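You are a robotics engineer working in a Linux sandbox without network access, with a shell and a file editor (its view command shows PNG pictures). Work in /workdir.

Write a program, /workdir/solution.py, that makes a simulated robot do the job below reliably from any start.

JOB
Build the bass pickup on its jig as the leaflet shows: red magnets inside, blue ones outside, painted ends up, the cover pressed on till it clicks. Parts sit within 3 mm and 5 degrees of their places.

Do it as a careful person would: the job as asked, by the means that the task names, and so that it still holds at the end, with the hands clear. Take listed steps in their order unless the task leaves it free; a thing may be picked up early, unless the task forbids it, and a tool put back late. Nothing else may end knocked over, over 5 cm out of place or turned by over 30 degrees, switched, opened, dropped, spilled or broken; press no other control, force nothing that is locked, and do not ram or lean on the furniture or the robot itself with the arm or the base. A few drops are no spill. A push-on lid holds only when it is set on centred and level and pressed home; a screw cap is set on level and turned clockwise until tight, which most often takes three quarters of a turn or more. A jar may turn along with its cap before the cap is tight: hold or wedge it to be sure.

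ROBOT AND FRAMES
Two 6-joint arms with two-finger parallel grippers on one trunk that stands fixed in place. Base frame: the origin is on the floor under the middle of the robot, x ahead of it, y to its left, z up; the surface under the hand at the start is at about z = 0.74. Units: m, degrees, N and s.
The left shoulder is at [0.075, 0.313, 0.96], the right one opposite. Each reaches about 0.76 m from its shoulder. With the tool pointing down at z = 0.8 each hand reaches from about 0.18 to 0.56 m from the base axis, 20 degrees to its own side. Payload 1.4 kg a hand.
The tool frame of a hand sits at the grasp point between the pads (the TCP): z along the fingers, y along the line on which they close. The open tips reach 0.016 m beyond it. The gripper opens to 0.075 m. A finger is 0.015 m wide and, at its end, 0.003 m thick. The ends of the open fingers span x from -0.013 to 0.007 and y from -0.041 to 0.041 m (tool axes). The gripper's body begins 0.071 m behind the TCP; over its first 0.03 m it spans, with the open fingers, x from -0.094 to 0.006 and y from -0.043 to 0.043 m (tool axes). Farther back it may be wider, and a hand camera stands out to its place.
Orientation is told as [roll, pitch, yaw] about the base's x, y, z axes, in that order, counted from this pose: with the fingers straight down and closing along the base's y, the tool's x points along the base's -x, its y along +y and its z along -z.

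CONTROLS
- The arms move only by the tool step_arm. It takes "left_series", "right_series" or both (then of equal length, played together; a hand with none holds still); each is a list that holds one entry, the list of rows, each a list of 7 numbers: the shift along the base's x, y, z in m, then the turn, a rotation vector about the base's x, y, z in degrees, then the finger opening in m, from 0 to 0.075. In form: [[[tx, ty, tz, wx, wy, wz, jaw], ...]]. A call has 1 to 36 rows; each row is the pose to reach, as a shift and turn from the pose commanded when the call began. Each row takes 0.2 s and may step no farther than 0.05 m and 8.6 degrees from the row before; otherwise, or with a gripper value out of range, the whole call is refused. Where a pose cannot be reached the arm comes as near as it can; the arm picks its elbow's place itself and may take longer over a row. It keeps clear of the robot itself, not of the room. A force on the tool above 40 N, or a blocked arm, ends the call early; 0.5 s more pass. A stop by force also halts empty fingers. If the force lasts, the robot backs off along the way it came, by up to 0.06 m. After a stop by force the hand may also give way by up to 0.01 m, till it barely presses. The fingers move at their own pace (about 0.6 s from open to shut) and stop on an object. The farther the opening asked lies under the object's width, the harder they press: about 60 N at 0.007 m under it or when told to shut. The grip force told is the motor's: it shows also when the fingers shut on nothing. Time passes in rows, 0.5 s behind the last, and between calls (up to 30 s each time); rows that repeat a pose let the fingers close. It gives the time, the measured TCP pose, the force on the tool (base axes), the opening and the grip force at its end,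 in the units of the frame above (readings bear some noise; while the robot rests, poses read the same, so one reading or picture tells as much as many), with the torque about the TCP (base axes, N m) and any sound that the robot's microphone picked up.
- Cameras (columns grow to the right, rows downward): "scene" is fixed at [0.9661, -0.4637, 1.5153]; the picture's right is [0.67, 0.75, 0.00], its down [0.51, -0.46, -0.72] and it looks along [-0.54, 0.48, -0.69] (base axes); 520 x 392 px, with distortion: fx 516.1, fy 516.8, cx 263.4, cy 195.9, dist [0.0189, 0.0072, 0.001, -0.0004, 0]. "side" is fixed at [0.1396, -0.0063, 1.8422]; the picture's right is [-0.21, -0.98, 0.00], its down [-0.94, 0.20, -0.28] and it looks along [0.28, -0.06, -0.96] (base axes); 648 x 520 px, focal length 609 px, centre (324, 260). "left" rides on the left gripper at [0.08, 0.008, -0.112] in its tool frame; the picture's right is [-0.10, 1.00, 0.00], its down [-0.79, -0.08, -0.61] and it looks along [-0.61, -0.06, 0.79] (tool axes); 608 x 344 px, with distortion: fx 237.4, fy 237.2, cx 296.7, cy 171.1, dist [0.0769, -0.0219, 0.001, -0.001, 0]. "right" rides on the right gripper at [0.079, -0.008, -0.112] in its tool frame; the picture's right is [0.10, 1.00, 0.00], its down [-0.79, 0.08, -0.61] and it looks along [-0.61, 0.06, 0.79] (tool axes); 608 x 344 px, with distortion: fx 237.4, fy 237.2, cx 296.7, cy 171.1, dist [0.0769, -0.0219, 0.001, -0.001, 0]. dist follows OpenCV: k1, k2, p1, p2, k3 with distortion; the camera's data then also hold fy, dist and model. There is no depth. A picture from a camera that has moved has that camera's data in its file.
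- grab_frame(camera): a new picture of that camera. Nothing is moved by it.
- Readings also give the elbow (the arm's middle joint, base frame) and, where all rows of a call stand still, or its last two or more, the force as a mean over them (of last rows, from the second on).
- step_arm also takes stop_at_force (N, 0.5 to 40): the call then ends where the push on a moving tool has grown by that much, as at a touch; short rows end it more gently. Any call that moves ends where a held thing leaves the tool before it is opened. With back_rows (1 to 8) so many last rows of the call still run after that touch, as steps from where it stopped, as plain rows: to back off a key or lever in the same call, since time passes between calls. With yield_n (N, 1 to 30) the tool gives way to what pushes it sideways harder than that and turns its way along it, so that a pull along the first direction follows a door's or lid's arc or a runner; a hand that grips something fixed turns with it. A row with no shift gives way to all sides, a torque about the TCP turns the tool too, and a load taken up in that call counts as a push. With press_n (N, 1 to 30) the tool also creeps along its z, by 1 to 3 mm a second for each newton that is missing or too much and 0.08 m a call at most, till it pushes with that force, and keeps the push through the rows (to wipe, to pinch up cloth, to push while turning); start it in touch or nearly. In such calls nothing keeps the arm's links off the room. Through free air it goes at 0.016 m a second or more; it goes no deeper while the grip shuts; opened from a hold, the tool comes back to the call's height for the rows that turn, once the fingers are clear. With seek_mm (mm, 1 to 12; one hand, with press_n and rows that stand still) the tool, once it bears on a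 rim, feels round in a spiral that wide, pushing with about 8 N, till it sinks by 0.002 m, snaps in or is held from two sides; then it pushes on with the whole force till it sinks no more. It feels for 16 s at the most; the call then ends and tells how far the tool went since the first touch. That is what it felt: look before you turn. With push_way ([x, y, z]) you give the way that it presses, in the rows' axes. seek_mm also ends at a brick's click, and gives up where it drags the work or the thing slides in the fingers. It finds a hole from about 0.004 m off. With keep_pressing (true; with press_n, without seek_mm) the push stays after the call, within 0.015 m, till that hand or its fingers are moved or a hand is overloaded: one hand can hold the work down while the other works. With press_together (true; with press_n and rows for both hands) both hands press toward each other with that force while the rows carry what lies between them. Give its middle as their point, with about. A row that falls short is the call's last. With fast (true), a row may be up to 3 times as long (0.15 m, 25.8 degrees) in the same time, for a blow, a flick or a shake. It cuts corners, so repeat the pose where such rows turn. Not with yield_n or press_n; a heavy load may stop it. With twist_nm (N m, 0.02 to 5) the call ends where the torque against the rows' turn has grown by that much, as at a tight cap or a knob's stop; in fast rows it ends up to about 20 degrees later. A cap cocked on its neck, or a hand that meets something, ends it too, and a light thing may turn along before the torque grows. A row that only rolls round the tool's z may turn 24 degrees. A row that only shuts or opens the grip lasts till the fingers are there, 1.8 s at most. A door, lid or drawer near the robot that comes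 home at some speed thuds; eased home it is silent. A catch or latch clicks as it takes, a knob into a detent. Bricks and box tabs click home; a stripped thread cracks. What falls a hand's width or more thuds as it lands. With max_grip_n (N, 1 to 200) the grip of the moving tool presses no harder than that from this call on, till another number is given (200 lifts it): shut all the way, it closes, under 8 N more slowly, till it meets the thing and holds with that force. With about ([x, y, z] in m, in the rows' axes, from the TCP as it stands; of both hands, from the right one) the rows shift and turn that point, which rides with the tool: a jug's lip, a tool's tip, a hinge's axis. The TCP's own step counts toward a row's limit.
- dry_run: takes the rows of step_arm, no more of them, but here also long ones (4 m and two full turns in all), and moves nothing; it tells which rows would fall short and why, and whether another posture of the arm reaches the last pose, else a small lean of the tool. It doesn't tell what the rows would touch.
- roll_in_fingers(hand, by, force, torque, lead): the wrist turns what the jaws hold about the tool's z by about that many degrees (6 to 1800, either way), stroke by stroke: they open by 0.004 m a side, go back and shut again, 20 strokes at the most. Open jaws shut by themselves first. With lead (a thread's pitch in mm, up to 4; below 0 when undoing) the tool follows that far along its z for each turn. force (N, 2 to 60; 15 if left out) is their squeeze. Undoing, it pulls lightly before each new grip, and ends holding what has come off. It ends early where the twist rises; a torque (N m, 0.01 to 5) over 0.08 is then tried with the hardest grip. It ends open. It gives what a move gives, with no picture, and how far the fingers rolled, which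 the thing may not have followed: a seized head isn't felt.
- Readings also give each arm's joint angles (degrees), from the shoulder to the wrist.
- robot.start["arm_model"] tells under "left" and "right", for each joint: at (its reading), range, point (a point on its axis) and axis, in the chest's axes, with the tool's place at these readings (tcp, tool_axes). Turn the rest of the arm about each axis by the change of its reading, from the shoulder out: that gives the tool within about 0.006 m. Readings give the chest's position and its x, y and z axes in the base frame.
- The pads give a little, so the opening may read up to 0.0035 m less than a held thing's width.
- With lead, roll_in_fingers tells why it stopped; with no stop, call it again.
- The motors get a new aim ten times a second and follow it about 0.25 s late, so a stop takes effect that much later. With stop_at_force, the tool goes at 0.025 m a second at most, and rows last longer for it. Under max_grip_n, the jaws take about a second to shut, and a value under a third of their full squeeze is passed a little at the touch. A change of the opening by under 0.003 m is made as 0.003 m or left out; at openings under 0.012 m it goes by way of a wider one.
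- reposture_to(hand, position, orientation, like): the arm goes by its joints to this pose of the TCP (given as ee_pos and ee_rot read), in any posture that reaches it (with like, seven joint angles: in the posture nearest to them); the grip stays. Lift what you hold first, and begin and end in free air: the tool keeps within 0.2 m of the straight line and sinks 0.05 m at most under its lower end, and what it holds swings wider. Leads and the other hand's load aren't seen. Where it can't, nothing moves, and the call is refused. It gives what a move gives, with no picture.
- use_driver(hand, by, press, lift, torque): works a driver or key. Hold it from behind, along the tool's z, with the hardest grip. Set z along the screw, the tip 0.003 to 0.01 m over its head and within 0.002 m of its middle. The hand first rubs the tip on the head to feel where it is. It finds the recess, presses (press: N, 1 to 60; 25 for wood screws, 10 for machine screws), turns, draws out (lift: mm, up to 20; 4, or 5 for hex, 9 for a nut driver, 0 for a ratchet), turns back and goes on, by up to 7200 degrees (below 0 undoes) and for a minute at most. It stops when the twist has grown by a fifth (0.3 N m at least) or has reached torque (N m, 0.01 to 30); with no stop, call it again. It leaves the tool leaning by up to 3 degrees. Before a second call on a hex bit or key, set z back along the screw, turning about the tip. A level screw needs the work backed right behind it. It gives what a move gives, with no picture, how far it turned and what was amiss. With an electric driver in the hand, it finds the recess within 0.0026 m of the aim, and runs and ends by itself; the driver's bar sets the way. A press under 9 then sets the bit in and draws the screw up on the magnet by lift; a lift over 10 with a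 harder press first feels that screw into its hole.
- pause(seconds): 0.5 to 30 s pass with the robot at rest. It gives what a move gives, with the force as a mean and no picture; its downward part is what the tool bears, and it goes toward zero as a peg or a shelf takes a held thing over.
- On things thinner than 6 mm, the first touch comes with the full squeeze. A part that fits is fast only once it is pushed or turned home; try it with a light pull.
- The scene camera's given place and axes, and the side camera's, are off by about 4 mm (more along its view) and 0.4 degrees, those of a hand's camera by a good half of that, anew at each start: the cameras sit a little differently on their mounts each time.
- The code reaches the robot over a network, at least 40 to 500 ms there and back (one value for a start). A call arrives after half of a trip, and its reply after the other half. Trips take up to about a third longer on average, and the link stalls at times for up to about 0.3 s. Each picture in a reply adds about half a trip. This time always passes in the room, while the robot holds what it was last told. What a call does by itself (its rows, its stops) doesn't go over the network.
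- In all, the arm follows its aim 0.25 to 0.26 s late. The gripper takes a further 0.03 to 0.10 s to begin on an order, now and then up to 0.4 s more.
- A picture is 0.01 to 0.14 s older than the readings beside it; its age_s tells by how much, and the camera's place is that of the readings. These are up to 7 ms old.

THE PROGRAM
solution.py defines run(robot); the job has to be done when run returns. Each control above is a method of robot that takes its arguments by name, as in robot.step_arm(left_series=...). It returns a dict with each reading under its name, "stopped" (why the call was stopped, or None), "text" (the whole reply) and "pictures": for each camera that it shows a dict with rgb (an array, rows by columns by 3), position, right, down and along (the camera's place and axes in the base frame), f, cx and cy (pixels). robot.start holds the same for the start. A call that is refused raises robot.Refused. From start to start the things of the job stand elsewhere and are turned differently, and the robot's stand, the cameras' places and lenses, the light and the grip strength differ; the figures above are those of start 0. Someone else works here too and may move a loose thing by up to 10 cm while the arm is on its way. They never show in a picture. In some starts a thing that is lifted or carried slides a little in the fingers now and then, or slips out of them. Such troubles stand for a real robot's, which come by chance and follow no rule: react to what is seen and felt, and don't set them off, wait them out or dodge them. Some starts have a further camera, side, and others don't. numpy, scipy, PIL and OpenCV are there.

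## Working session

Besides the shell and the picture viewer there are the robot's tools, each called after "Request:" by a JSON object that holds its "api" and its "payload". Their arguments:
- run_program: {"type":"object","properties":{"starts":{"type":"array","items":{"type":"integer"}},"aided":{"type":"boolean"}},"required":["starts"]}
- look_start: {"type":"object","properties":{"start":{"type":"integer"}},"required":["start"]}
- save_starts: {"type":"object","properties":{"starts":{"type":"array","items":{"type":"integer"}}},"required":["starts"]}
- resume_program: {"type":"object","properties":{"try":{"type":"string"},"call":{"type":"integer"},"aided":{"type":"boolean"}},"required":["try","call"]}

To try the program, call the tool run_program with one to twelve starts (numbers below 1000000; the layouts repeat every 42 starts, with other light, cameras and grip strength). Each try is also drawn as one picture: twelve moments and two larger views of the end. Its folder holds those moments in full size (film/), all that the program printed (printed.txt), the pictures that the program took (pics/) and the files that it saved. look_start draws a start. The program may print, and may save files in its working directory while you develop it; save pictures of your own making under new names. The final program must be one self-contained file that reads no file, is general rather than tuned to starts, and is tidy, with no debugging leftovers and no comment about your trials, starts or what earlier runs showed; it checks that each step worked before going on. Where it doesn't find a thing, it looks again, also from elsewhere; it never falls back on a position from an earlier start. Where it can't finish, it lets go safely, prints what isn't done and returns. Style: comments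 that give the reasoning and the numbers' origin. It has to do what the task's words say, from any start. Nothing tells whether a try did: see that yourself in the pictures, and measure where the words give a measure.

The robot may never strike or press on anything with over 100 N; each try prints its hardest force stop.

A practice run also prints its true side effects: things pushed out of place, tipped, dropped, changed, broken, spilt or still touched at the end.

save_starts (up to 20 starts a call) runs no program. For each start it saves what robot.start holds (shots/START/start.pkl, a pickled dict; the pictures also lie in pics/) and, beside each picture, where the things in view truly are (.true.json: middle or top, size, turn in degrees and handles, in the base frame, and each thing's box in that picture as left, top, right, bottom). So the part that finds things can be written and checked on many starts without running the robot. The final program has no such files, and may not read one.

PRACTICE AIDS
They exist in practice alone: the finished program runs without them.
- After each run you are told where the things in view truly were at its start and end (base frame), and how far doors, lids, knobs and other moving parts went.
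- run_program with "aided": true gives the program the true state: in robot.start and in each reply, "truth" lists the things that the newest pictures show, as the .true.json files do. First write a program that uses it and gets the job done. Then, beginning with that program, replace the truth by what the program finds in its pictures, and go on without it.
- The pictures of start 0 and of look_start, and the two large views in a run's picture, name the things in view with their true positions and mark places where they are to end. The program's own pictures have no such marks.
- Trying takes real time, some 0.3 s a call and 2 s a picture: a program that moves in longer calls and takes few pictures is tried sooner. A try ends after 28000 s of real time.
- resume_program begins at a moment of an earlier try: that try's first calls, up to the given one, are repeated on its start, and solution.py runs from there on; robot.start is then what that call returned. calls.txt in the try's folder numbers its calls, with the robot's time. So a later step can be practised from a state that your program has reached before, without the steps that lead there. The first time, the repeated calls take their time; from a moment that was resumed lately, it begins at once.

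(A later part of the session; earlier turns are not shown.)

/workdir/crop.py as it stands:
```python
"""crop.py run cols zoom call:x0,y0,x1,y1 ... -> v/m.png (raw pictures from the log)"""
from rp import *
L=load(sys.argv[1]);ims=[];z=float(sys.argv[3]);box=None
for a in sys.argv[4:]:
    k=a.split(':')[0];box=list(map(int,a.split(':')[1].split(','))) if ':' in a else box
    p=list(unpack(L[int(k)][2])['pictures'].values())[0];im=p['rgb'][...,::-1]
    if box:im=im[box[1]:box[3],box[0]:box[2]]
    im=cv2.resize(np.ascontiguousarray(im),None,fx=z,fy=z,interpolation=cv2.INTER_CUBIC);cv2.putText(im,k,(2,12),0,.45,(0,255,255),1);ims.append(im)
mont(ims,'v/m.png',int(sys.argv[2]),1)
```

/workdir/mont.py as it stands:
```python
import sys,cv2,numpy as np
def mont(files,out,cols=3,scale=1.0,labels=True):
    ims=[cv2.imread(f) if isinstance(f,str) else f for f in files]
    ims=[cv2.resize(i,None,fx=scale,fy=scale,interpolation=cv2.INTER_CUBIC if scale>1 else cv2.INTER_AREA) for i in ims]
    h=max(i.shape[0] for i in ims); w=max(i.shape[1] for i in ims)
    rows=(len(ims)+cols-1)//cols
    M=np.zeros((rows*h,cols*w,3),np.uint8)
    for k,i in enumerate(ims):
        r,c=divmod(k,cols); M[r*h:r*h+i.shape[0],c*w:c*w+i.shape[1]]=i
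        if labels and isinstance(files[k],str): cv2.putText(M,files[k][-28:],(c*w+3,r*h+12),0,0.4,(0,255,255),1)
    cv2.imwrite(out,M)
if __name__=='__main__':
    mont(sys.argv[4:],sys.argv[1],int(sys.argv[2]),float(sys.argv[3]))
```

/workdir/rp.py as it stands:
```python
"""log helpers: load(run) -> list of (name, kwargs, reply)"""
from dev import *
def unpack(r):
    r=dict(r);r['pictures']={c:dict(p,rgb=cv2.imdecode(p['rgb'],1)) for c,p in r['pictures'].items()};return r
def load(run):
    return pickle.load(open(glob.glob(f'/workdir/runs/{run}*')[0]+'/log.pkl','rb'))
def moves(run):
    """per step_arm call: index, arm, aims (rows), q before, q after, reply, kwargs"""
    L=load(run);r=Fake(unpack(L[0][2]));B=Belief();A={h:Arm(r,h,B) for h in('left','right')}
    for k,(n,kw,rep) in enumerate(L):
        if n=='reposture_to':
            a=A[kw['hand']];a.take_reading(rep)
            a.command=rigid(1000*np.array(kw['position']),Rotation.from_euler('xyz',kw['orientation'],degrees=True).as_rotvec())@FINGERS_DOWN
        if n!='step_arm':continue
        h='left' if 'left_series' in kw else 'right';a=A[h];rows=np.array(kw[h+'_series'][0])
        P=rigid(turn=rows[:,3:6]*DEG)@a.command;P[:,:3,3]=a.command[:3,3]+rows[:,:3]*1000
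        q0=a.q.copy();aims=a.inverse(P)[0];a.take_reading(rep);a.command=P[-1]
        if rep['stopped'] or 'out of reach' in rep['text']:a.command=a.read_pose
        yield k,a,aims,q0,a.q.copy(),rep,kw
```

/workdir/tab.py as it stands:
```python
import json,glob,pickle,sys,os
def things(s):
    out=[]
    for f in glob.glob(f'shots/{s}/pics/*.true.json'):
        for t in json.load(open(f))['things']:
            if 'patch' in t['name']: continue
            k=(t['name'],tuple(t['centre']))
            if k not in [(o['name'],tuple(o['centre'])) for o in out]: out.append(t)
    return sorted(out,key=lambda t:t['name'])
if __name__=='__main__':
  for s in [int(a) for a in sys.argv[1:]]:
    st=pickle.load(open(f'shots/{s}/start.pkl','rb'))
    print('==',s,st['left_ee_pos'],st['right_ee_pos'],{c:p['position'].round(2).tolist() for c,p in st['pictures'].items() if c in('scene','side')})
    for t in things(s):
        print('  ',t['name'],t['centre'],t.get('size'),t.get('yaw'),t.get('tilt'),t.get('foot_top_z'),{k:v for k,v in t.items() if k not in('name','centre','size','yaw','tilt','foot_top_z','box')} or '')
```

```bash
cd /workdir && cat src/6_job.py devwrap.py
```

```text
# ---------------------------------------------------------------- the job

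MOVED_A_LITTLE = spread(6, 6, 1, 2, 2, 6)
JUST_GRIPPED = spread(1.2, 1.2, 1.2, 0.7, 2.5, 0.5)     # the pads leave a part free to turn about y only
STILL_HELD = spread(0.3, 0.15, 0.3, 0.15, 0.4, 0.1)
SLIPPED = spread(5, 1, 5, 1, 12, 1)
JUST_LEFT = spread(1.2, 1.2, 4, 2.5, 2.5, 1.5)
GRIP = 45.0                         # N


class Builder:
    """Carries the job out, one part after the other."""

    def __init__(self, robot):
        self.bench = Bench()
        self.arms = [Arm(robot, name, self.bench.belief) for name in ("left", "right")]
        self.parked = set(self.arms)

    # -- getting about

    def travel(self, arm, goal):
        """Takes the hand to a pose by way of the air over the parts. The way is made higher, and
        drawn back from the leaflet, until it passes everything with room to spare."""
        if arm in self.parked:
            self.parked.discard(arm)
            for other in self.arms:
                if other is not arm:
                    self.park(other)
        arm.settle_command()
        start, body, ways = arm.pose(), arm.body(), []
        for back, height in ((0, 0), (0, 815), (0, 850), (50, 850), (110, 880), (170, 910)):
            out, over = (rigid((-back, 0, max(0, height - (apply(pose, body[:, :3])[:, 2] - body[:, 3]).min()))) @ pose
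                         for pose in (start, goal))
            up, down = arm.line(start, out), arm.line(over, goal)
            path = np.vstack([arm.q, up, np.linspace(up[-1], down[0], 40), down])
            spare = self.bench.clearance(arm.spheres(path, body))
            # Far from its ends the way needs more room, as the arm trails its aim at speed.
            to_ends = np.min([norm((arm.pose(path) - pose)[:, :3, 3], axis=1) for pose in (start, goal)], 0)
            wanted = np.minimum(min(spare[0], spare[-1], 8) - 1 + to_ends / 6, 22)
            ways.append(((spare - wanted).min(), path[1:]))
            if ways[-1][0] >= 0:
                break
        self.must(arm, arm.follow(max(ways, key=lambda way: way[0])[1]))

    def park(self, arm):
        if arm not in self.parked:
            self.travel(arm, tool_pose((260, 400 * arm.side, 940)))
            self.parked.add(arm)

    @staticmethod
    def must(arm, done):
        if not done:
            raise Trouble(f"the {arm.name} arm stopped short: {arm.reply['stopped'] or 'out of reach'}")

    # -- looking

    def survey(self):
        """Looks over the table from above with both hands, and finds what isn't known."""
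        bench, views = self.bench, []
        for arm in self.arms:
            for across in (90, 220, 330):
                x, y = (520, 0) if bench.jig.pose is None else bench.jig.pose[:2, 3]
                self.travel(arm, tool_pose((x - 110, y + arm.side * across, 890)))
                views.append(arm.look())
                bench.sight_jig(views[-1])
        bench.find_slabs(views)
        bench.find_leaflet(views)
        bench.find_magnets(views)
        for view in views:
            bench.belief.drop(view)

    def look(self, arm, part=None, slack=np.zeros((6, 6))):
        """Takes a picture and measures the part in the hand, the things near it and, last, the
        given part, whose fit is returned."""
        bench, view = self.bench, arm.look()
        try:
            if arm.load:
                self.measure_load(arm, view)
            for thing in bench.known():
                if thing is not part and norm((thing.pose - arm.pose())[:2, 3]) < thing.shape.size[0] / 2 + 70:
                    bench.measure(view, thing)
            if part:
                fit = bench.measure(view, part)
                return fit if fit.good or not slack.any() else bench.measure(view, part, slack=slack)
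        finally:
            bench.belief.drop(view)

    def measure_load(self, arm, view):
        """The fingers often shade the part, so its colour doesn't count here."""
        for covariance in (arm.hold_doubt, SLIPPED):
            fit = view.fit(arm.load.shape, inv(arm.mount) @ arm.hold, covariance)
            if fit.edges > 0.7:
                break
        if fit.edges < 0.55:
            raise Trouble(f"the {arm.load.name} is not seen in the hand")
        arm.hold, arm.hold_doubt, view.held = arm.mount @ fit.pose, STILL_HELD, [(arm.load.shape, fit.pose)]

    # -- taking a part

    def take(self, route):
        bench, arm, part = self.bench, route.arm, route.part
        width = part.shape.size[1]
        arm.opening = width + PLAY_TO_TAKE
        self.travel(arm, lifted(route.tool, 60))
        if not self.look(arm, part, MOVED_A_LITTLE).good:
            raise Trouble(f"the {part.name} is not where it was")
        self.must(arm, arm.slide_to(lifted(route.tool, min(part.shape.size[2], 10) + 14)))
        self.look(arm, part)
        low, high = (-2.5, 0.6) if part.shape.size[2] < 6 else (-2, 2)
        deeper = 0.0
        for attempt in range(4):
            if attempt:
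                self.must(arm, arm.slide_to(lifted(route.tool, 14)))
            self.must(arm, arm.slide_to(lifted(route.tool, (low + high) / 2 - deeper)))
            self.look(arm, part)
            error = point(arm.pose(), FINGERTIP) - point(route.tool, FINGERTIP)
            note("take", part.name, error)
            if low < error[2] < high and norm(error[:2]) < 3:
                break
            deeper += 0.6 * (error[2] - (low + high) / 2)
        hold = inv(arm.pose()) @ part.pose @ route.turn
        self.must(arm, arm.grip(0, max_grip_n=GRIP))
        note("gap", arm.gap, arm.reply[arm.name + "_grip_force"])
        if not width - 4 < arm.gap < width + 1.5:
            raise Trouble(f"the fingers did not close on the {part.name}")
        # The pads centre the part and square it with themselves.
        hold[:3, :3] = rigid(turn=np.cross(hold[:3, 1], (0, 1, 0)))[:3, :3] @ hold[:3, :3]
        hold[1, 3] = 0
        arm.load, arm.hold, arm.hold_doubt = part, hold, JUST_GRIPPED
        bench.forget(part)
        self.must(arm, arm.slide_to(lifted(arm.pose(), 30)))
        self.look(arm)
        note("hold", to_twist(inv(hold) @ arm.hold))

    # -- setting it down

    def deliver(self, arm, seat):
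        bench, part = self.bench, arm.load
        shape, turns = part.shape, symmetries(part.shape)
        for extra in range(5):
            costs = effort(bench, arm, lifted(seat.release(shape), extra) @ turns @ inv(arm.hold), shape.size[1] + PLAY_TO_LEAVE, None)
            if costs.min() < NEVER:
                break
        note("deliver", costs.min(), extra)
        turn = turns[costs.argmin()]

        def tool(height):
            return lifted(seat.pose, height) @ turn @ inv(arm.hold)

        self.travel(arm, tool(seat.entry + 28))
        self.look(arm)
        if seat.entry:
            for attempt in range(4):
                self.must(arm, arm.slide_to(tool(seat.entry + 4)))
                if self.thread(arm, seat, turn):
                    break
                self.must(arm, arm.slide_to(tool(seat.entry + 18)))
            else:
                raise Trouble(f"the {part.name} does not go on")
        self.must(arm, arm.slide_to(lifted(seat.release(shape), extra - 1) @ turn @ inv(arm.hold), pace=4))
        self.look(arm)
        note("down", to_twist(inv(seat.pose @ turn) @ arm.pose() @ arm.hold))
        self.must(arm, arm.grip(shape.size[1] + PLAY_TO_LEAVE))
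        arm.load = None
        part.shape = UPRIGHT_MAGNET.get(shape.colour, shape)
        bench.put(part, seat.pose @ turn, JUST_LEFT, seat.base)
        self.must(arm, arm.slide_to(lifted(arm.pose(), 30)))
        self.must(arm, arm.grip(75))
        fit = self.look(arm, part)
        off = to_twist(inv(seat.pose @ turn) @ part.pose)
        note("left", part.name, fit.good, off)
        if seat.entry and fit.good and (norm(off[:3]) < 2 or is_magnet(shape)) and shape is not COVER:
            bench.put(part, seat.pose @ turn, SEATED, seat.base)
            self.look(arm, part)

    def thread(self, arm, seat, turn):
        """Brings the held part from just over its guides onto them. Moves of the whole arm
        scatter by more than the lead-ins catch. So the wrist alone lines the part up, allowing for
        the arc on which the shoulder alone then lowers it. If it lands beside them, the wrist
        slides it on under a light push."""
        shape, landings = arm.load.shape, 0
        reach = 0 if is_magnet(shape) else shape.size[0] / 2 - 6
        moving = [1, 3, 4, 5][:3 + (reach > 0)]
        steered = [0, 1, 2, 5][:len(moving)]
        for step in range(14):
            self.look(arm)
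            off = to_twist(inv(lifted(seat.pose, seat.entry) @ turn) @ arm.pose() @ arm.hold)
            if off[2] + reach * abs(off[4]) < -1.5:
                note("threaded", off)
                return True
            if landings == 4:
                return False
            rates, change = arm.rates(arm.pose() @ arm.hold, arm.true()), np.zeros(6)
            wanted = -off - np.r_[0, 0, 0.5, 0, 0, 0]
            wanted[2] = min(wanted[2], 0)
            change[moving] = np.linalg.solve(rates[np.ix_(steered, moving)], wanted[steered])
            wrist = change * [0, 0, 0, 1, 1, 1]
            miss = rates @ wrist
            miss = np.hypot(miss[0], abs(miss[1]) + reach * abs(miss[5]))
            wrist[np.abs(wrist) * np.maximum(norm(rates[:2], axis=0), reach * abs(rates[5])) < 0.25] = 0
            lower = np.eye(6)[1] * (change[1] - 4 / rates[2, 1])
            note("thread", off, "miss", miss, change / DEG)
            if off[2] - reach * abs(off[4]) < 0.3:
                landings += 1
                self.must(arm, arm.twitch(wrist + lower))
            elif miss < 0.5 + 0.08 * step:
                self.must(arm, arm.twitch(lower))
            else:
                self.must(arm, arm.twitch(wrist))
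        return False

    def press_cover(self, seat):
        bench, cover = self.bench, self.bench.plates[3]
        corners = FINGERTIP + np.outer(-7.5 * np.sign(LEANS), (1, 0, 0))
        tools = np.array([tool_pose((0, 0, 21), 0, lean) @ rigid(-corner) for lean, corner in zip(LEANS, corners)])
        tools = (cover.pose @ symmetries(COVER))[:, None] @ tools
        costs = np.array([effort(bench, arm, lifted(tools, 1), 24, cover) + ((LEANS - 4 * DEG) / (15 * DEG)) ** 2 for arm in self.arms])
        which, turn, lean = np.unravel_index(costs.argmin(), costs.shape)
        arm, tool = self.arms[which], inv(cover.pose) @ tools[turn, lean]
        note("press", arm.name, LEANS[lean] / DEG, costs.min())
        arm.opening = 24
        self.travel(arm, lifted(cover.pose @ tool, 25))
        self.look(arm, cover)
        self.must(arm, arm.slide_to(lifted(cover.pose @ tool, -1)))
        for force in range(4, 38, 4):
            arm.push(corners[lean], force)
            self.look(arm, cover, spread(0.1, 0.1, 1, 0.3, 0.3, 0.1))
            note("pushed", force, arm.reply[arm.name + "_wrist_force"], to_twist(inv(seat.pose) @ cover.pose)[:3], point(inv(seat.pose) @ arm.pose(), corners[lean]))
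            if "click" in arm.reply["text"]:
                break
        arm.push(corners[lean], 0)
        self.must(arm, arm.slide_to(lifted(arm.pose(), 30)))
        self.must(arm, arm.grip(75))
        bench.belief.loosen(cover, JUST_LEFT)
        self.look(arm, cover)
        note("pressed", to_twist(inv(seat.pose) @ cover.pose))

    # -- the whole job

    def bring(self, part, seat):
        for _ in range(3):
            route = plan(self.bench, self.arms, part, seat)
            note("route", part.name, describe(route))
            if route.cost >= NEVER:
                raise Trouble(f"no hand gets at the {part.name}")
            self.take(route)
            self.deliver(route.arm, route.seat)
            if route.seat is seat:
                return

    def build(self):
        bench = self.bench
        baseplate, coil, top_plate, cover = bench.plates
        self.survey()
        note("survey", *[f"\n  {t.name} {t.pose[:3, 3].round(1)} {yaw_of(t.pose) / DEG:.0f} {tilt_of(t.pose) / DEG:.0f}" for t in bench.known()])
        self.bring(baseplate, Seat(bench.jig, flat(0, 0, 16.1), 11))
        self.bring(coil, Seat(baseplate, flat(0, 0, 5), 10))
        for magnet, x in zip(bench.magnets, BORES):
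            self.bring(magnet, Seat(coil, flat(x, 0, 0), 14))
        self.bring(top_plate, Seat(coil, flat(0, 0, 14), 12))
        seat = Seat(baseplate, flat(0, 0, 5), 18)
        self.bring(cover, seat)
        self.press_cover(seat)
        for arm in self.arms:
            self.park(arm)


def run(robot):
    Builder(robot).build()


# ================================================================ development wrapper
import pickle as _pickle, time as _time, traceback as _tb, os as _os
np.set_printoptions(precision=2, suppress=True, linewidth=170, floatmode="fixed")
_STATE = {"calls": 0, "log": [], "shots": 0}
DRAW = True


def note(*items):
    out = []
    for i in items:
        if isinstance(i, np.ndarray) and i.shape == (6,) and not (items[-1] is i and items[0] == "thread"):
            i = i / [1, 1, 1, DEG, DEG, DEG]
        out.append(f"{i:.2f}" if isinstance(i, float) else str(i))
    print(f"[{_STATE['calls']}]", *out, flush=True, file=_STATE.get("out"))


def describe(r):
    T = r.tool
    return (f"{r.arm.name} c{r.cost:.1f} lean{np.arcsin(-r.grasp[0, 2]) / DEG:.0f} x{point(r.grasp, FINGERTIP)[0]:.0f} "
            f"z{point(r.grasp, FINGERTIP)[2]:.1f} yaw{np.arctan2(-T[0, 1], T[1, 1]) / DEG:.0f}" + ("" if r.seat.entry else f" ->rest {r.seat.pose[:2, 3].round()}"))


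def _pack(reply):
    reply = dict(reply)
    reply["pictures"] = {c: dict(p, rgb=cv2.imencode(".png", p["rgb"])[1]) for c, p in (reply.get("pictures") or {}).items()}
    return reply


class _Logged:
    def __init__(self, robot):
        self.robot, self.start, self.Refused = robot, robot.start, robot.Refused
        _STATE["log"].append(("start", {}, _pack(robot.start)))

    def __getattr__(self, name):
        def call(**kw):
            reply = getattr(self.robot, name)(**kw)
            _STATE["calls"] += 1
            _STATE["log"].append((name, kw, _pack(reply)))
            if reply.get("stopped") or any(w in reply["text"] for w in ("click", "thud", "crack", "sound", "heard", "out of reach")):
                note("!!", reply.get("stopped"), "|", [l[:200] for l in reply["text"].split("\n") if not l.startswith(("left_", "right_", "chest", "t:", "stopped")) and "joints allow" not in l])
            return reply
        return call


_fit, _polish = View.fit, View.polish


def _logged_fit(self, shape, expected, covariance, blockers=()):
    fit = _fit(self, shape, expected, covariance, blockers)
    self.__dict__.setdefault("fits", []).append((shape, fit, blockers))
    return fit


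View.fit = _logged_fit
_look = Arm.look


def _draw(view):
    k = 2
    im = cv2.resize(np.ascontiguousarray(np.clip(view.image, 0, 255).astype(np.uint8)[..., ::-1]), None, fx=k, fy=k, interpolation=cv2.INTER_CUBIC)
    row = 0
    for shape, fit, blockers in getattr(view, "fits", [])[-12:]:
        if fit.seen > 0:
            c = (0, 255, 0) if fit.good else (0, 0, 255)
            for p in view.outline(shape, fit.pose, blockers)[1]:
                cv2.circle(im, tuple(np.round(((p + .5) * k - .5) * 16).astype(int)), 14, c, -1, cv2.LINE_AA, 4)
            row += 1
            cv2.putText(im, f"{shape.colour} e{fit.edges:.2f} c{fit.colour:.2f} s{fit.seen:.2f} z{fit.surprise:.0f}", (4, 18 * row), 0, 0.55, c, 1, cv2.LINE_AA)
    _os.makedirs("fits", exist_ok=True)
    cv2.imwrite(f"fits/{view.call:03d}.jpg", im, [cv2.IMWRITE_JPEG_QUALITY, 88])


def _logged_look(self):
    if DRAW and _STATE.get("view") is not None:
        _draw(_STATE["view"])
    view = _look(self)
    view.call, _STATE["view"] = _STATE["calls"], view
    return view


Arm.look = _logged_look
_run = run


def run(robot):
    t0 = _time.process_time()
    _out = open("notes.txt", "w") if not _STATE.get("replay") else None
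    _STATE["out"] = _out
    try:
        _run(_Logged(robot))
    except Exception:
        print(_tb.format_exc()[-400:])
    finally:
        if DRAW and _STATE.get("view") is not None:
            _draw(_STATE["view"])
        if not _STATE.get("replay"):
            _pickle.dump(_STATE["log"], open("log.pkl", "wb"))
        print(f"cpu {_time.process_time() - t0:.0f} s, calls {_STATE['calls']}, t {_STATE['log'][-1][2].get('t')}")
```

View /workdir/start0/pics/000_scene.png

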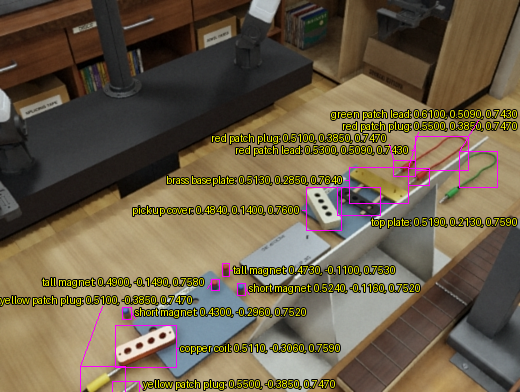

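```bash
cd /workdir && ls runs | tail -8; cat runs/017*/notes.txt | cut -c1-190 | tail -62; cat fc.py ed.py replay.py
```

```text
013_start8
013_start9
014_start0
015_start0
016_start0
017_start0
018_start3
018_start7
[31] deliver 0.66 0
[35] thread [ 1.99 -3.91  1.23 -0.30  0.10 -0.61] miss 5.30 [ 0.00  0.17  0.00 -0.67  1.17  0.43]
[37] thread [0.59 1.93 0.98 1.09 0.84 0.13] miss 1.65 [ 0.00  0.15  0.00  0.33 -0.15 -0.10]
[39] thread [ 0.44  0.14 -0.89  0.57  0.81  0.03] miss 0.50 [ 0.00 -0.01  0.00  0.09  0.09 -0.05]
[41] thread [-0.61 -0.53 -2.20  0.39  1.21  0.06] miss 0.90 [ 0.00  0.01  0.00 -0.18 -0.08 -0.05]
[43] thread [ 0.25  0.24 -2.27  0.50  0.86  0.08] miss 0.43 [ 0.00 -0.01  0.00  0.09  0.02 -0.09]
[45] threaded [ 0.15  0.04 -2.54  0.47  0.94  0.06]
[47] down [ 0.18 -0.22  3.67  0.16  0.14 -0.13]
[51] left baseplate True [ 0.13 -0.39 -0.07 -0.93  0.10 -0.04]
[52] route coil right c1.4 lean-24 x-10 z6.1 yaw75
[59] take coil [-0.95 -0.55 -1.58]
[60] gap 29.30 42.90
[62] hold [ 0.01 -0.26  0.87 -0.26  0.03 -0.39]
[62] deliver 0.00 0
[66] thread [ 0.49 -0.82  6.49 -0.23  0.16  0.03] miss 1.60 [ 0.00  0.79  0.00 -0.35  0.02  0.03]
[68] thread [ 1.17 -1.88  6.34 -0.44  0.07  0.00] miss 0.25 [ 0.00  0.75  0.00 -0.05  0.04 -0.00]
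[70] threaded [-0.09  0.57 -2.08  0.33  0.49  0.07]
[72] down [-0.06  0.55  0.27  0.10  0.22  0.11]
[76] left coil True [ 0.76  0.70 -0.39  0.19 -0.16  0.08]
[77] route blue magnet right c0.4 lean8 x0 z15.0 yaw105
[83] take blue magnet [-0.33  0.82  0.07]
[84] gap 10.40 43.90
[86] hold [-0.54  0.25 -1.73 -0.03  3.78  0.00]
[86] deliver 0.66 0
[91] thread [ 2.65  0.12  1.72 -0.14  0.39 -0.05] miss 3.05 [ 0.00  0.40  0.00 -0.33 -0.85  0.00]
[93] thread [-1.49  3.13 -0.78  0.32 10.40 -0.03] miss 3.65 [ 0.00 -0.05  0.00  0.77  0.34  0.00]
[95] threaded [-0.12 -0.02 -2.03 -0.27  9.93 -0.06]
[97] down [-0.17 -0.15  5.03  0.15  0.13 -0.11]
[101] left blue magnet True [ 0.13  0.32 -3.30 -0.67  4.71  0.01]
[102] route red magnet right c1.0 lean-20 x0 z18.0 yaw0
[108] take red magnet [-0.57 -0.38  0.05]
[109] gap 10.40 43.90
[111] hold [ 0.59 -0.21  2.61  0.02 -6.75  0.00]
[111] deliver 1000000.00 4
[115] thread [-1.70  3.05  2.73 -0.36 -0.34  0.04] miss 4.69 [ 0.00  0.37  0.00 -0.97  0.06  0.00]
[117] thread [ 0.28 -0.11  3.07 -1.10 -1.11  0.08] miss 1.12 [ 0.00  0.40  0.00 -0.23  0.04  0.00]
[119] thread [ 1.63 -2.09  4.00 -1.58 -1.79  0.08] miss 0.92 [0.00 0.50 0.00 0.19 0.05 0.00]
[121] thread [-0.13  0.71  3.08 -1.05 -1.60  0.07] miss 2.05 [ 0.00  0.40  0.00 -0.42  0.06  0.00]
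[123] thread [-0.22 -0.05 -1.49 -1.08 -1.46  0.07] miss 0.22 [ 0.00 -0.00  0.00 -0.02 -0.06  0.00]
[125] threaded [-1.01 -0.05 -6.56 -1.04 -1.45  0.08]
[127] down [-0.08  0.01  8.08 -1.31 -1.31 -0.13]
[131] left red magnet True [-0.02 -0.55 -2.82 -0.28  6.58  0.02]
[132] route red magnet right c1.1 lean20 x0 z18.0 yaw90
[138] take red magnet [ 0.28 -0.39  0.26]
[139] gap 10.60 43.90
[141] hold [ 0.07 -0.17  0.94  0.03 -0.43 -0.00]
[141] deliver 0.32 0
[145] thread [ 1.90 -1.62  3.11  0.53 -0.17  0.55] miss 2.34 [ 0.00  0.54  0.00 -0.17  0.74  0.00]
[147] thread [ 1.19 -1.25  3.49  0.70  0.19  0.51] miss 1.69 [ 0.00  0.54  0.00 -0.20  0.49  0.00]
[149] thread [ 1.14 -1.46  3.65  0.66  0.23  0.49] miss 1.63 [ 0.00  0.55  0.00 -0.16  0.50  0.00]
[151] thread [ 0.93 -1.70  3.84  0.60  0.16  0.48] miss 1.41 [ 0.00  0.56  0.00 -0.09  0.45  0.00]
[153] thread [ 0.85 -1.91  4.04  0.57  0.17  0.48] miss 1.36 [ 0.00  0.58  0.00 -0.05  0.44  0.00]
[155] thread [-0.48 -1.62  4.97  0.66  0.55  0.45] miss 0.11 [ 0.00  0.60  0.00 -0.02  0.01  0.00]
[157] threaded [ -3.46   0.87 -12.99   1.37  12.22   0.58]
[159] down [ 1.10 -2.04  5.26 -0.00  0.23  0.44]
[163] left red magnet False [-0.00 -0.00 -0.00 -0.00 -0.00  0.00]
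[163] route blue magnet right c2.0 lean-28 x0 z15.0 yaw1
[170] take blue magnet [-3.90 -0.72 -1.48]
[173] take blue magnet [-3.43 -0.23 -1.94]
[176] take blue magnet [-4.38  0.56 -1.85]
[179] take blue magnet [-3.04  1.22  0.30]
[180] gap 0.00 43.80
"""fc.py run cols zoom call:x0,y0,x1,y1 ... -> v/m.png (crops of the annotated pictures; box in raw pixels)"""
import sys,glob,cv2
from mont import mont
d=glob.glob(f'/workdir/runs/{sys.argv[1]}*')[0];ims=[];z=float(sys.argv[3]);box=None
for a in sys.argv[4:]:
    k=a.split(':')[0];box=list(map(int,a.split(':')[1].split(','))) if ':' in a else box
    im=cv2.imread(f'{d}/fits/{int(k):03d}.jpg')
    if box:im=im[2*box[1]:2*box[3],2*box[0]:2*box[2]]
    im=cv2.resize(im,None,fx=z/2,fy=z/2,interpolation=cv2.INTER_CUBIC if z>2 else cv2.INTER_AREA);cv2.putText(im,k,(2,im.shape[0]-4),0,.45,(0,255,255),1);ims.append(im)
mont(ims,'v/m.png',int(sys.argv[2]),1)
def sub(f,a,b):
    f=f if '/' in f or f.startswith('dev') else [x for x in __import__('glob').glob('/workdir/src/*') if x.split('/')[-1].startswith(f+'_')][0]
    s=open(f).read(); assert s.count(a)==1,(f,a[:60],s.count(a)); open(f,'w').write(s.replace(a,b))
def between(f,a,b,new):
    """replaces from the start of a up to (not including) b; b=None: to the end"""
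    f=f if '/' in f or f.startswith('dev') else [x for x in __import__('glob').glob('/workdir/src/*') if x.split('/')[-1].startswith(f+'_')][0]
    s=open(f).read(); assert s.count(a)==1,(f,a[:60],s.count(a)); i=s.index(a); j=len(s) if b is None else s.index(b,i+1); open(f,'w').write(s[:i]+new+s[j:])
"""replay(run): runs the run's own solution.py (or the present src) against its log, keeping all views"""
import sys,glob,pickle,os,cv2
def replay(run,current=False,upto=10**9,quiet=True,hook=None):
    d=glob.glob(f'/workdir/runs/{run}*')[0];L=pickle.load(open(d+'/log.pkl','rb'));g={'__name__':'sol'}
    src=''.join(open(f).read() for f in sorted(glob.glob('/workdir/src/[0-9]*.py'))+['/workdir/devwrap.py']) if current else open(d+'/solution.py').read()
    exec(compile(src,'sol','exec'),g);g['DRAW']=False;g['_STATE']['replay']=True
    if quiet:g['print']=lambda *a,**k:None
    def unpack(r):
        r=dict(r);r['pictures']={c:dict(p,rgb=cv2.imdecode(p['rgb'],1)) for c,p in r['pictures'].items()};return r
    class End(BaseException):pass
    class R:
        start=unpack(L[0][2]);k=0;Refused=type('Refused',(Exception,),{})
        def __getattr__(s,n):
            def call(**kw):
                R.k+=1
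                if R.k>=len(L) or R.k>upto or L[R.k][0]!=n:raise End()
                return unpack(L[R.k][2])
            return call
    V={};ol=g['Arm'].look
    def look(self):
        v=ol(self);V[R.k]=v;v.arm=self;return v
    g['Arm'].look=look
    oi=g['Builder'].__init__
    def init(self,r):g['builder']=self;oi(self,r)
    g['Builder'].__init__=init
    if hook:hook(g)
    try:g['run'](R())
    except End:pass
    g['V']=V;g['L']=L;g['k']=R.k
    return g
```

```bash
cd /workdir && python3 crop.py 017 4 3 86:255,110,385,240 93 111 123 141 155 157 159 && python3 -c "
import cv2;print(cv2.imread('v/m.png').shape)"
```

```text
(780, 1560, 3)
```

View /workdir/v/m.png

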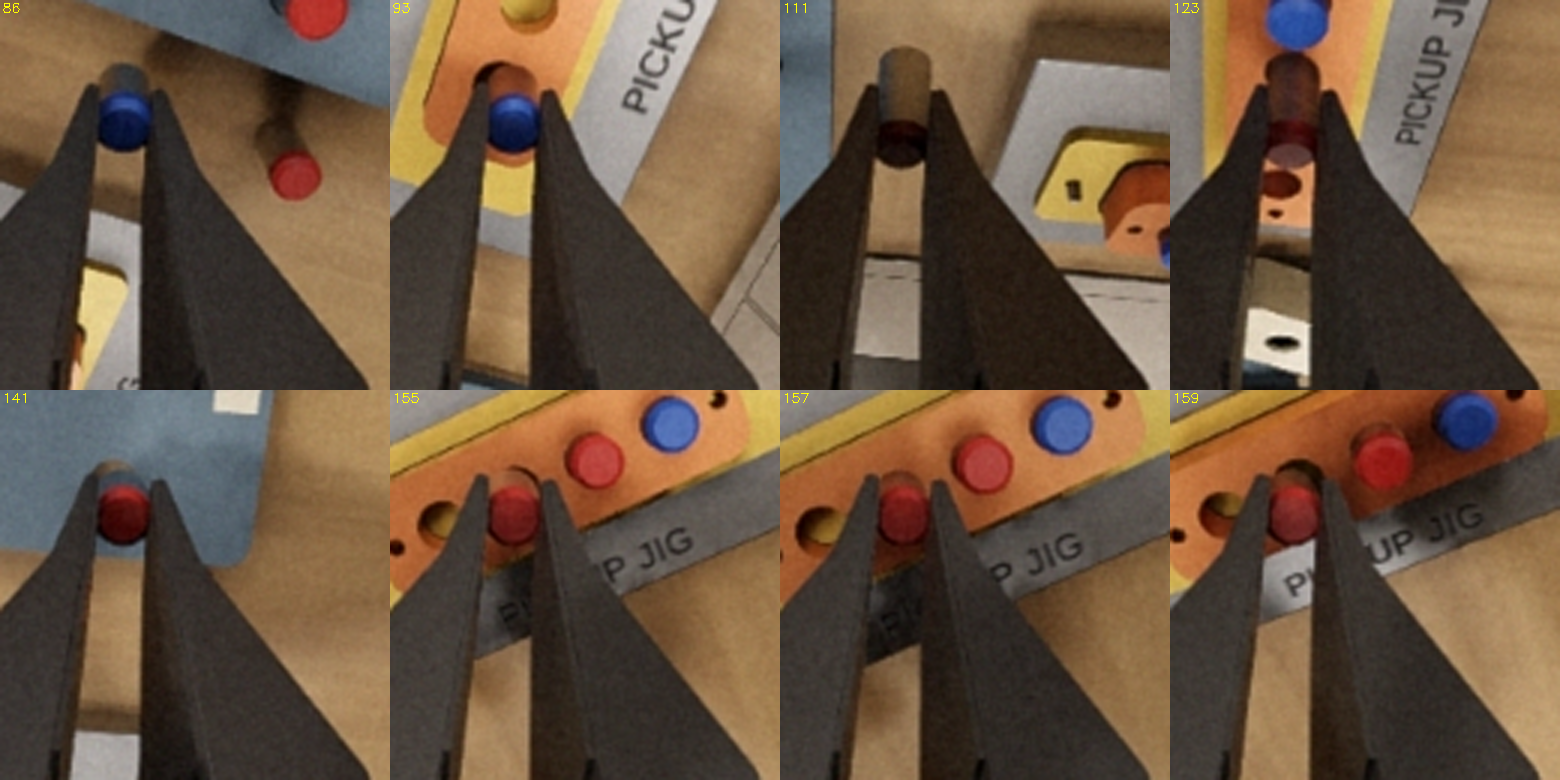

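```bash
cd /workdir
python3 tab.py 36 | cut -c1-150; python3 tab.py 5 | cut -c1-150; python3 - <<'E'
import cv2
from mont import mont
ims=[cv2.resize(cv2.imread(f'shots/{n}/pics/000_scene.png')[150:392,60:500],None,fx=1.6,fy=1.6,interpolation=cv2.INTER_CUBIC) for n in (36,5)]
mont(ims,'v/m.png',2,1)
E
```

```text
== 36 [0.3328, 0.2121, 0.9852] [0.3059, -0.1336, 0.9932] {'scene': [0.44, -1.03, 1.59], 'side': [0.15, -0.82, 1.09]}
   brass baseplate [0.586, 0.291, 0.759] [0.13, 0.042, 0.015] 114.0 10 [0.744, 0.775] 
   copper coil [0.454, -0.309, 0.754] [0.095, 0.03, 0.014] 172.0 37 [0.74, 0.769] 
   magnet board [0.52, -0.215, 0.746] [0.17, 0.135, 0.012] -90.0 0 [0.74, 0.752] 
   pickup cover [0.441, 0.306, 0.758] [0.103, 0.037, 0.021] -81.0 12 [0.74, 0.775] 
   pickup jig [0.52, 0.0, 0.753] [0.16, 0.09, 0.027] -90.0 0 [0.74, 0.767] 
   plate board [0.52, 0.215, 0.748] [0.2, 0.15, 0.017] -90.0 0 [0.74, 0.757] 
   short magnet [0.438, -0.16, 0.752] [0.012, 0.012, 0.023] -65.0 0 [0.74, 0.763] 
   short magnet [0.426, -0.248, 0.752] [0.012, 0.012, 0.023] 31.0 0 [0.74, 0.763] 
   tall magnet [0.445, -0.193, 0.753] [0.012, 0.012, 0.026] 52.0 0 [0.74, 0.766] 
   tall magnet [0.439, -0.111, 0.753] [0.012, 0.012, 0.026] 162.0 0 [0.74, 0.766] 
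   top plate [0.527, 0.212, 0.759] [0.096, 0.03, 0.004] 0.0 0 [0.757, 0.761] 
== 5 [0.2869, 0.4256, 1.0035] [0.2878, -0.1666, 1.0097] {'scene': [-0.03, 0.38, 1.65], 'side': [0.39, -0.74, 1.46]}
   brass baseplate [0.521, 0.178, 0.761] [0.13, 0.042, 0.015] 167.0 10 [0.742, 0.78] 
   copper coil [0.379, -0.273, 0.755] [0.095, 0.03, 0.014] 38.0 10 [0.74, 0.77] 
   magnet board [0.47, -0.315, 0.746] [0.17, 0.135, 0.012] -90.0 0 [0.74, 0.752] 
   pickup cover [0.462, 0.026, 0.76] [0.103, 0.037, 0.021] -3.0 0 [0.75, 0.771] 
   pickup jig [0.47, -0.1, 0.753] [0.16, 0.09, 0.027] -90.0 0 [0.74, 0.767] 
   pickup leaflet [0.634, -0.1, 0.883] [0.42, 0.145, 0.287] -90.0 0 [0.74, 1.027] 
   short magnet [0.379, -0.36, 0.746] [0.012, 0.012, 0.023] 85.0 90 [0.737, 0.754] 
   short magnet [0.476, -0.41, 0.752] [0.012, 0.012, 0.023] 149.0 0 [0.74, 0.763] 
   tall magnet [0.377, -0.395, 0.753] [0.012, 0.012, 0.026] 52.0 0 [0.74, 0.766] 
   tall magnet [0.523, -0.216, 0.753] [0.012, 0.012, 0.026] -125.0 0 [0.74, 0.766] 
   top plate [0.466, 0.096, 0.759] [0.096, 0.03, 0.004] -3.0 0 [0.757, 0.761] 
```

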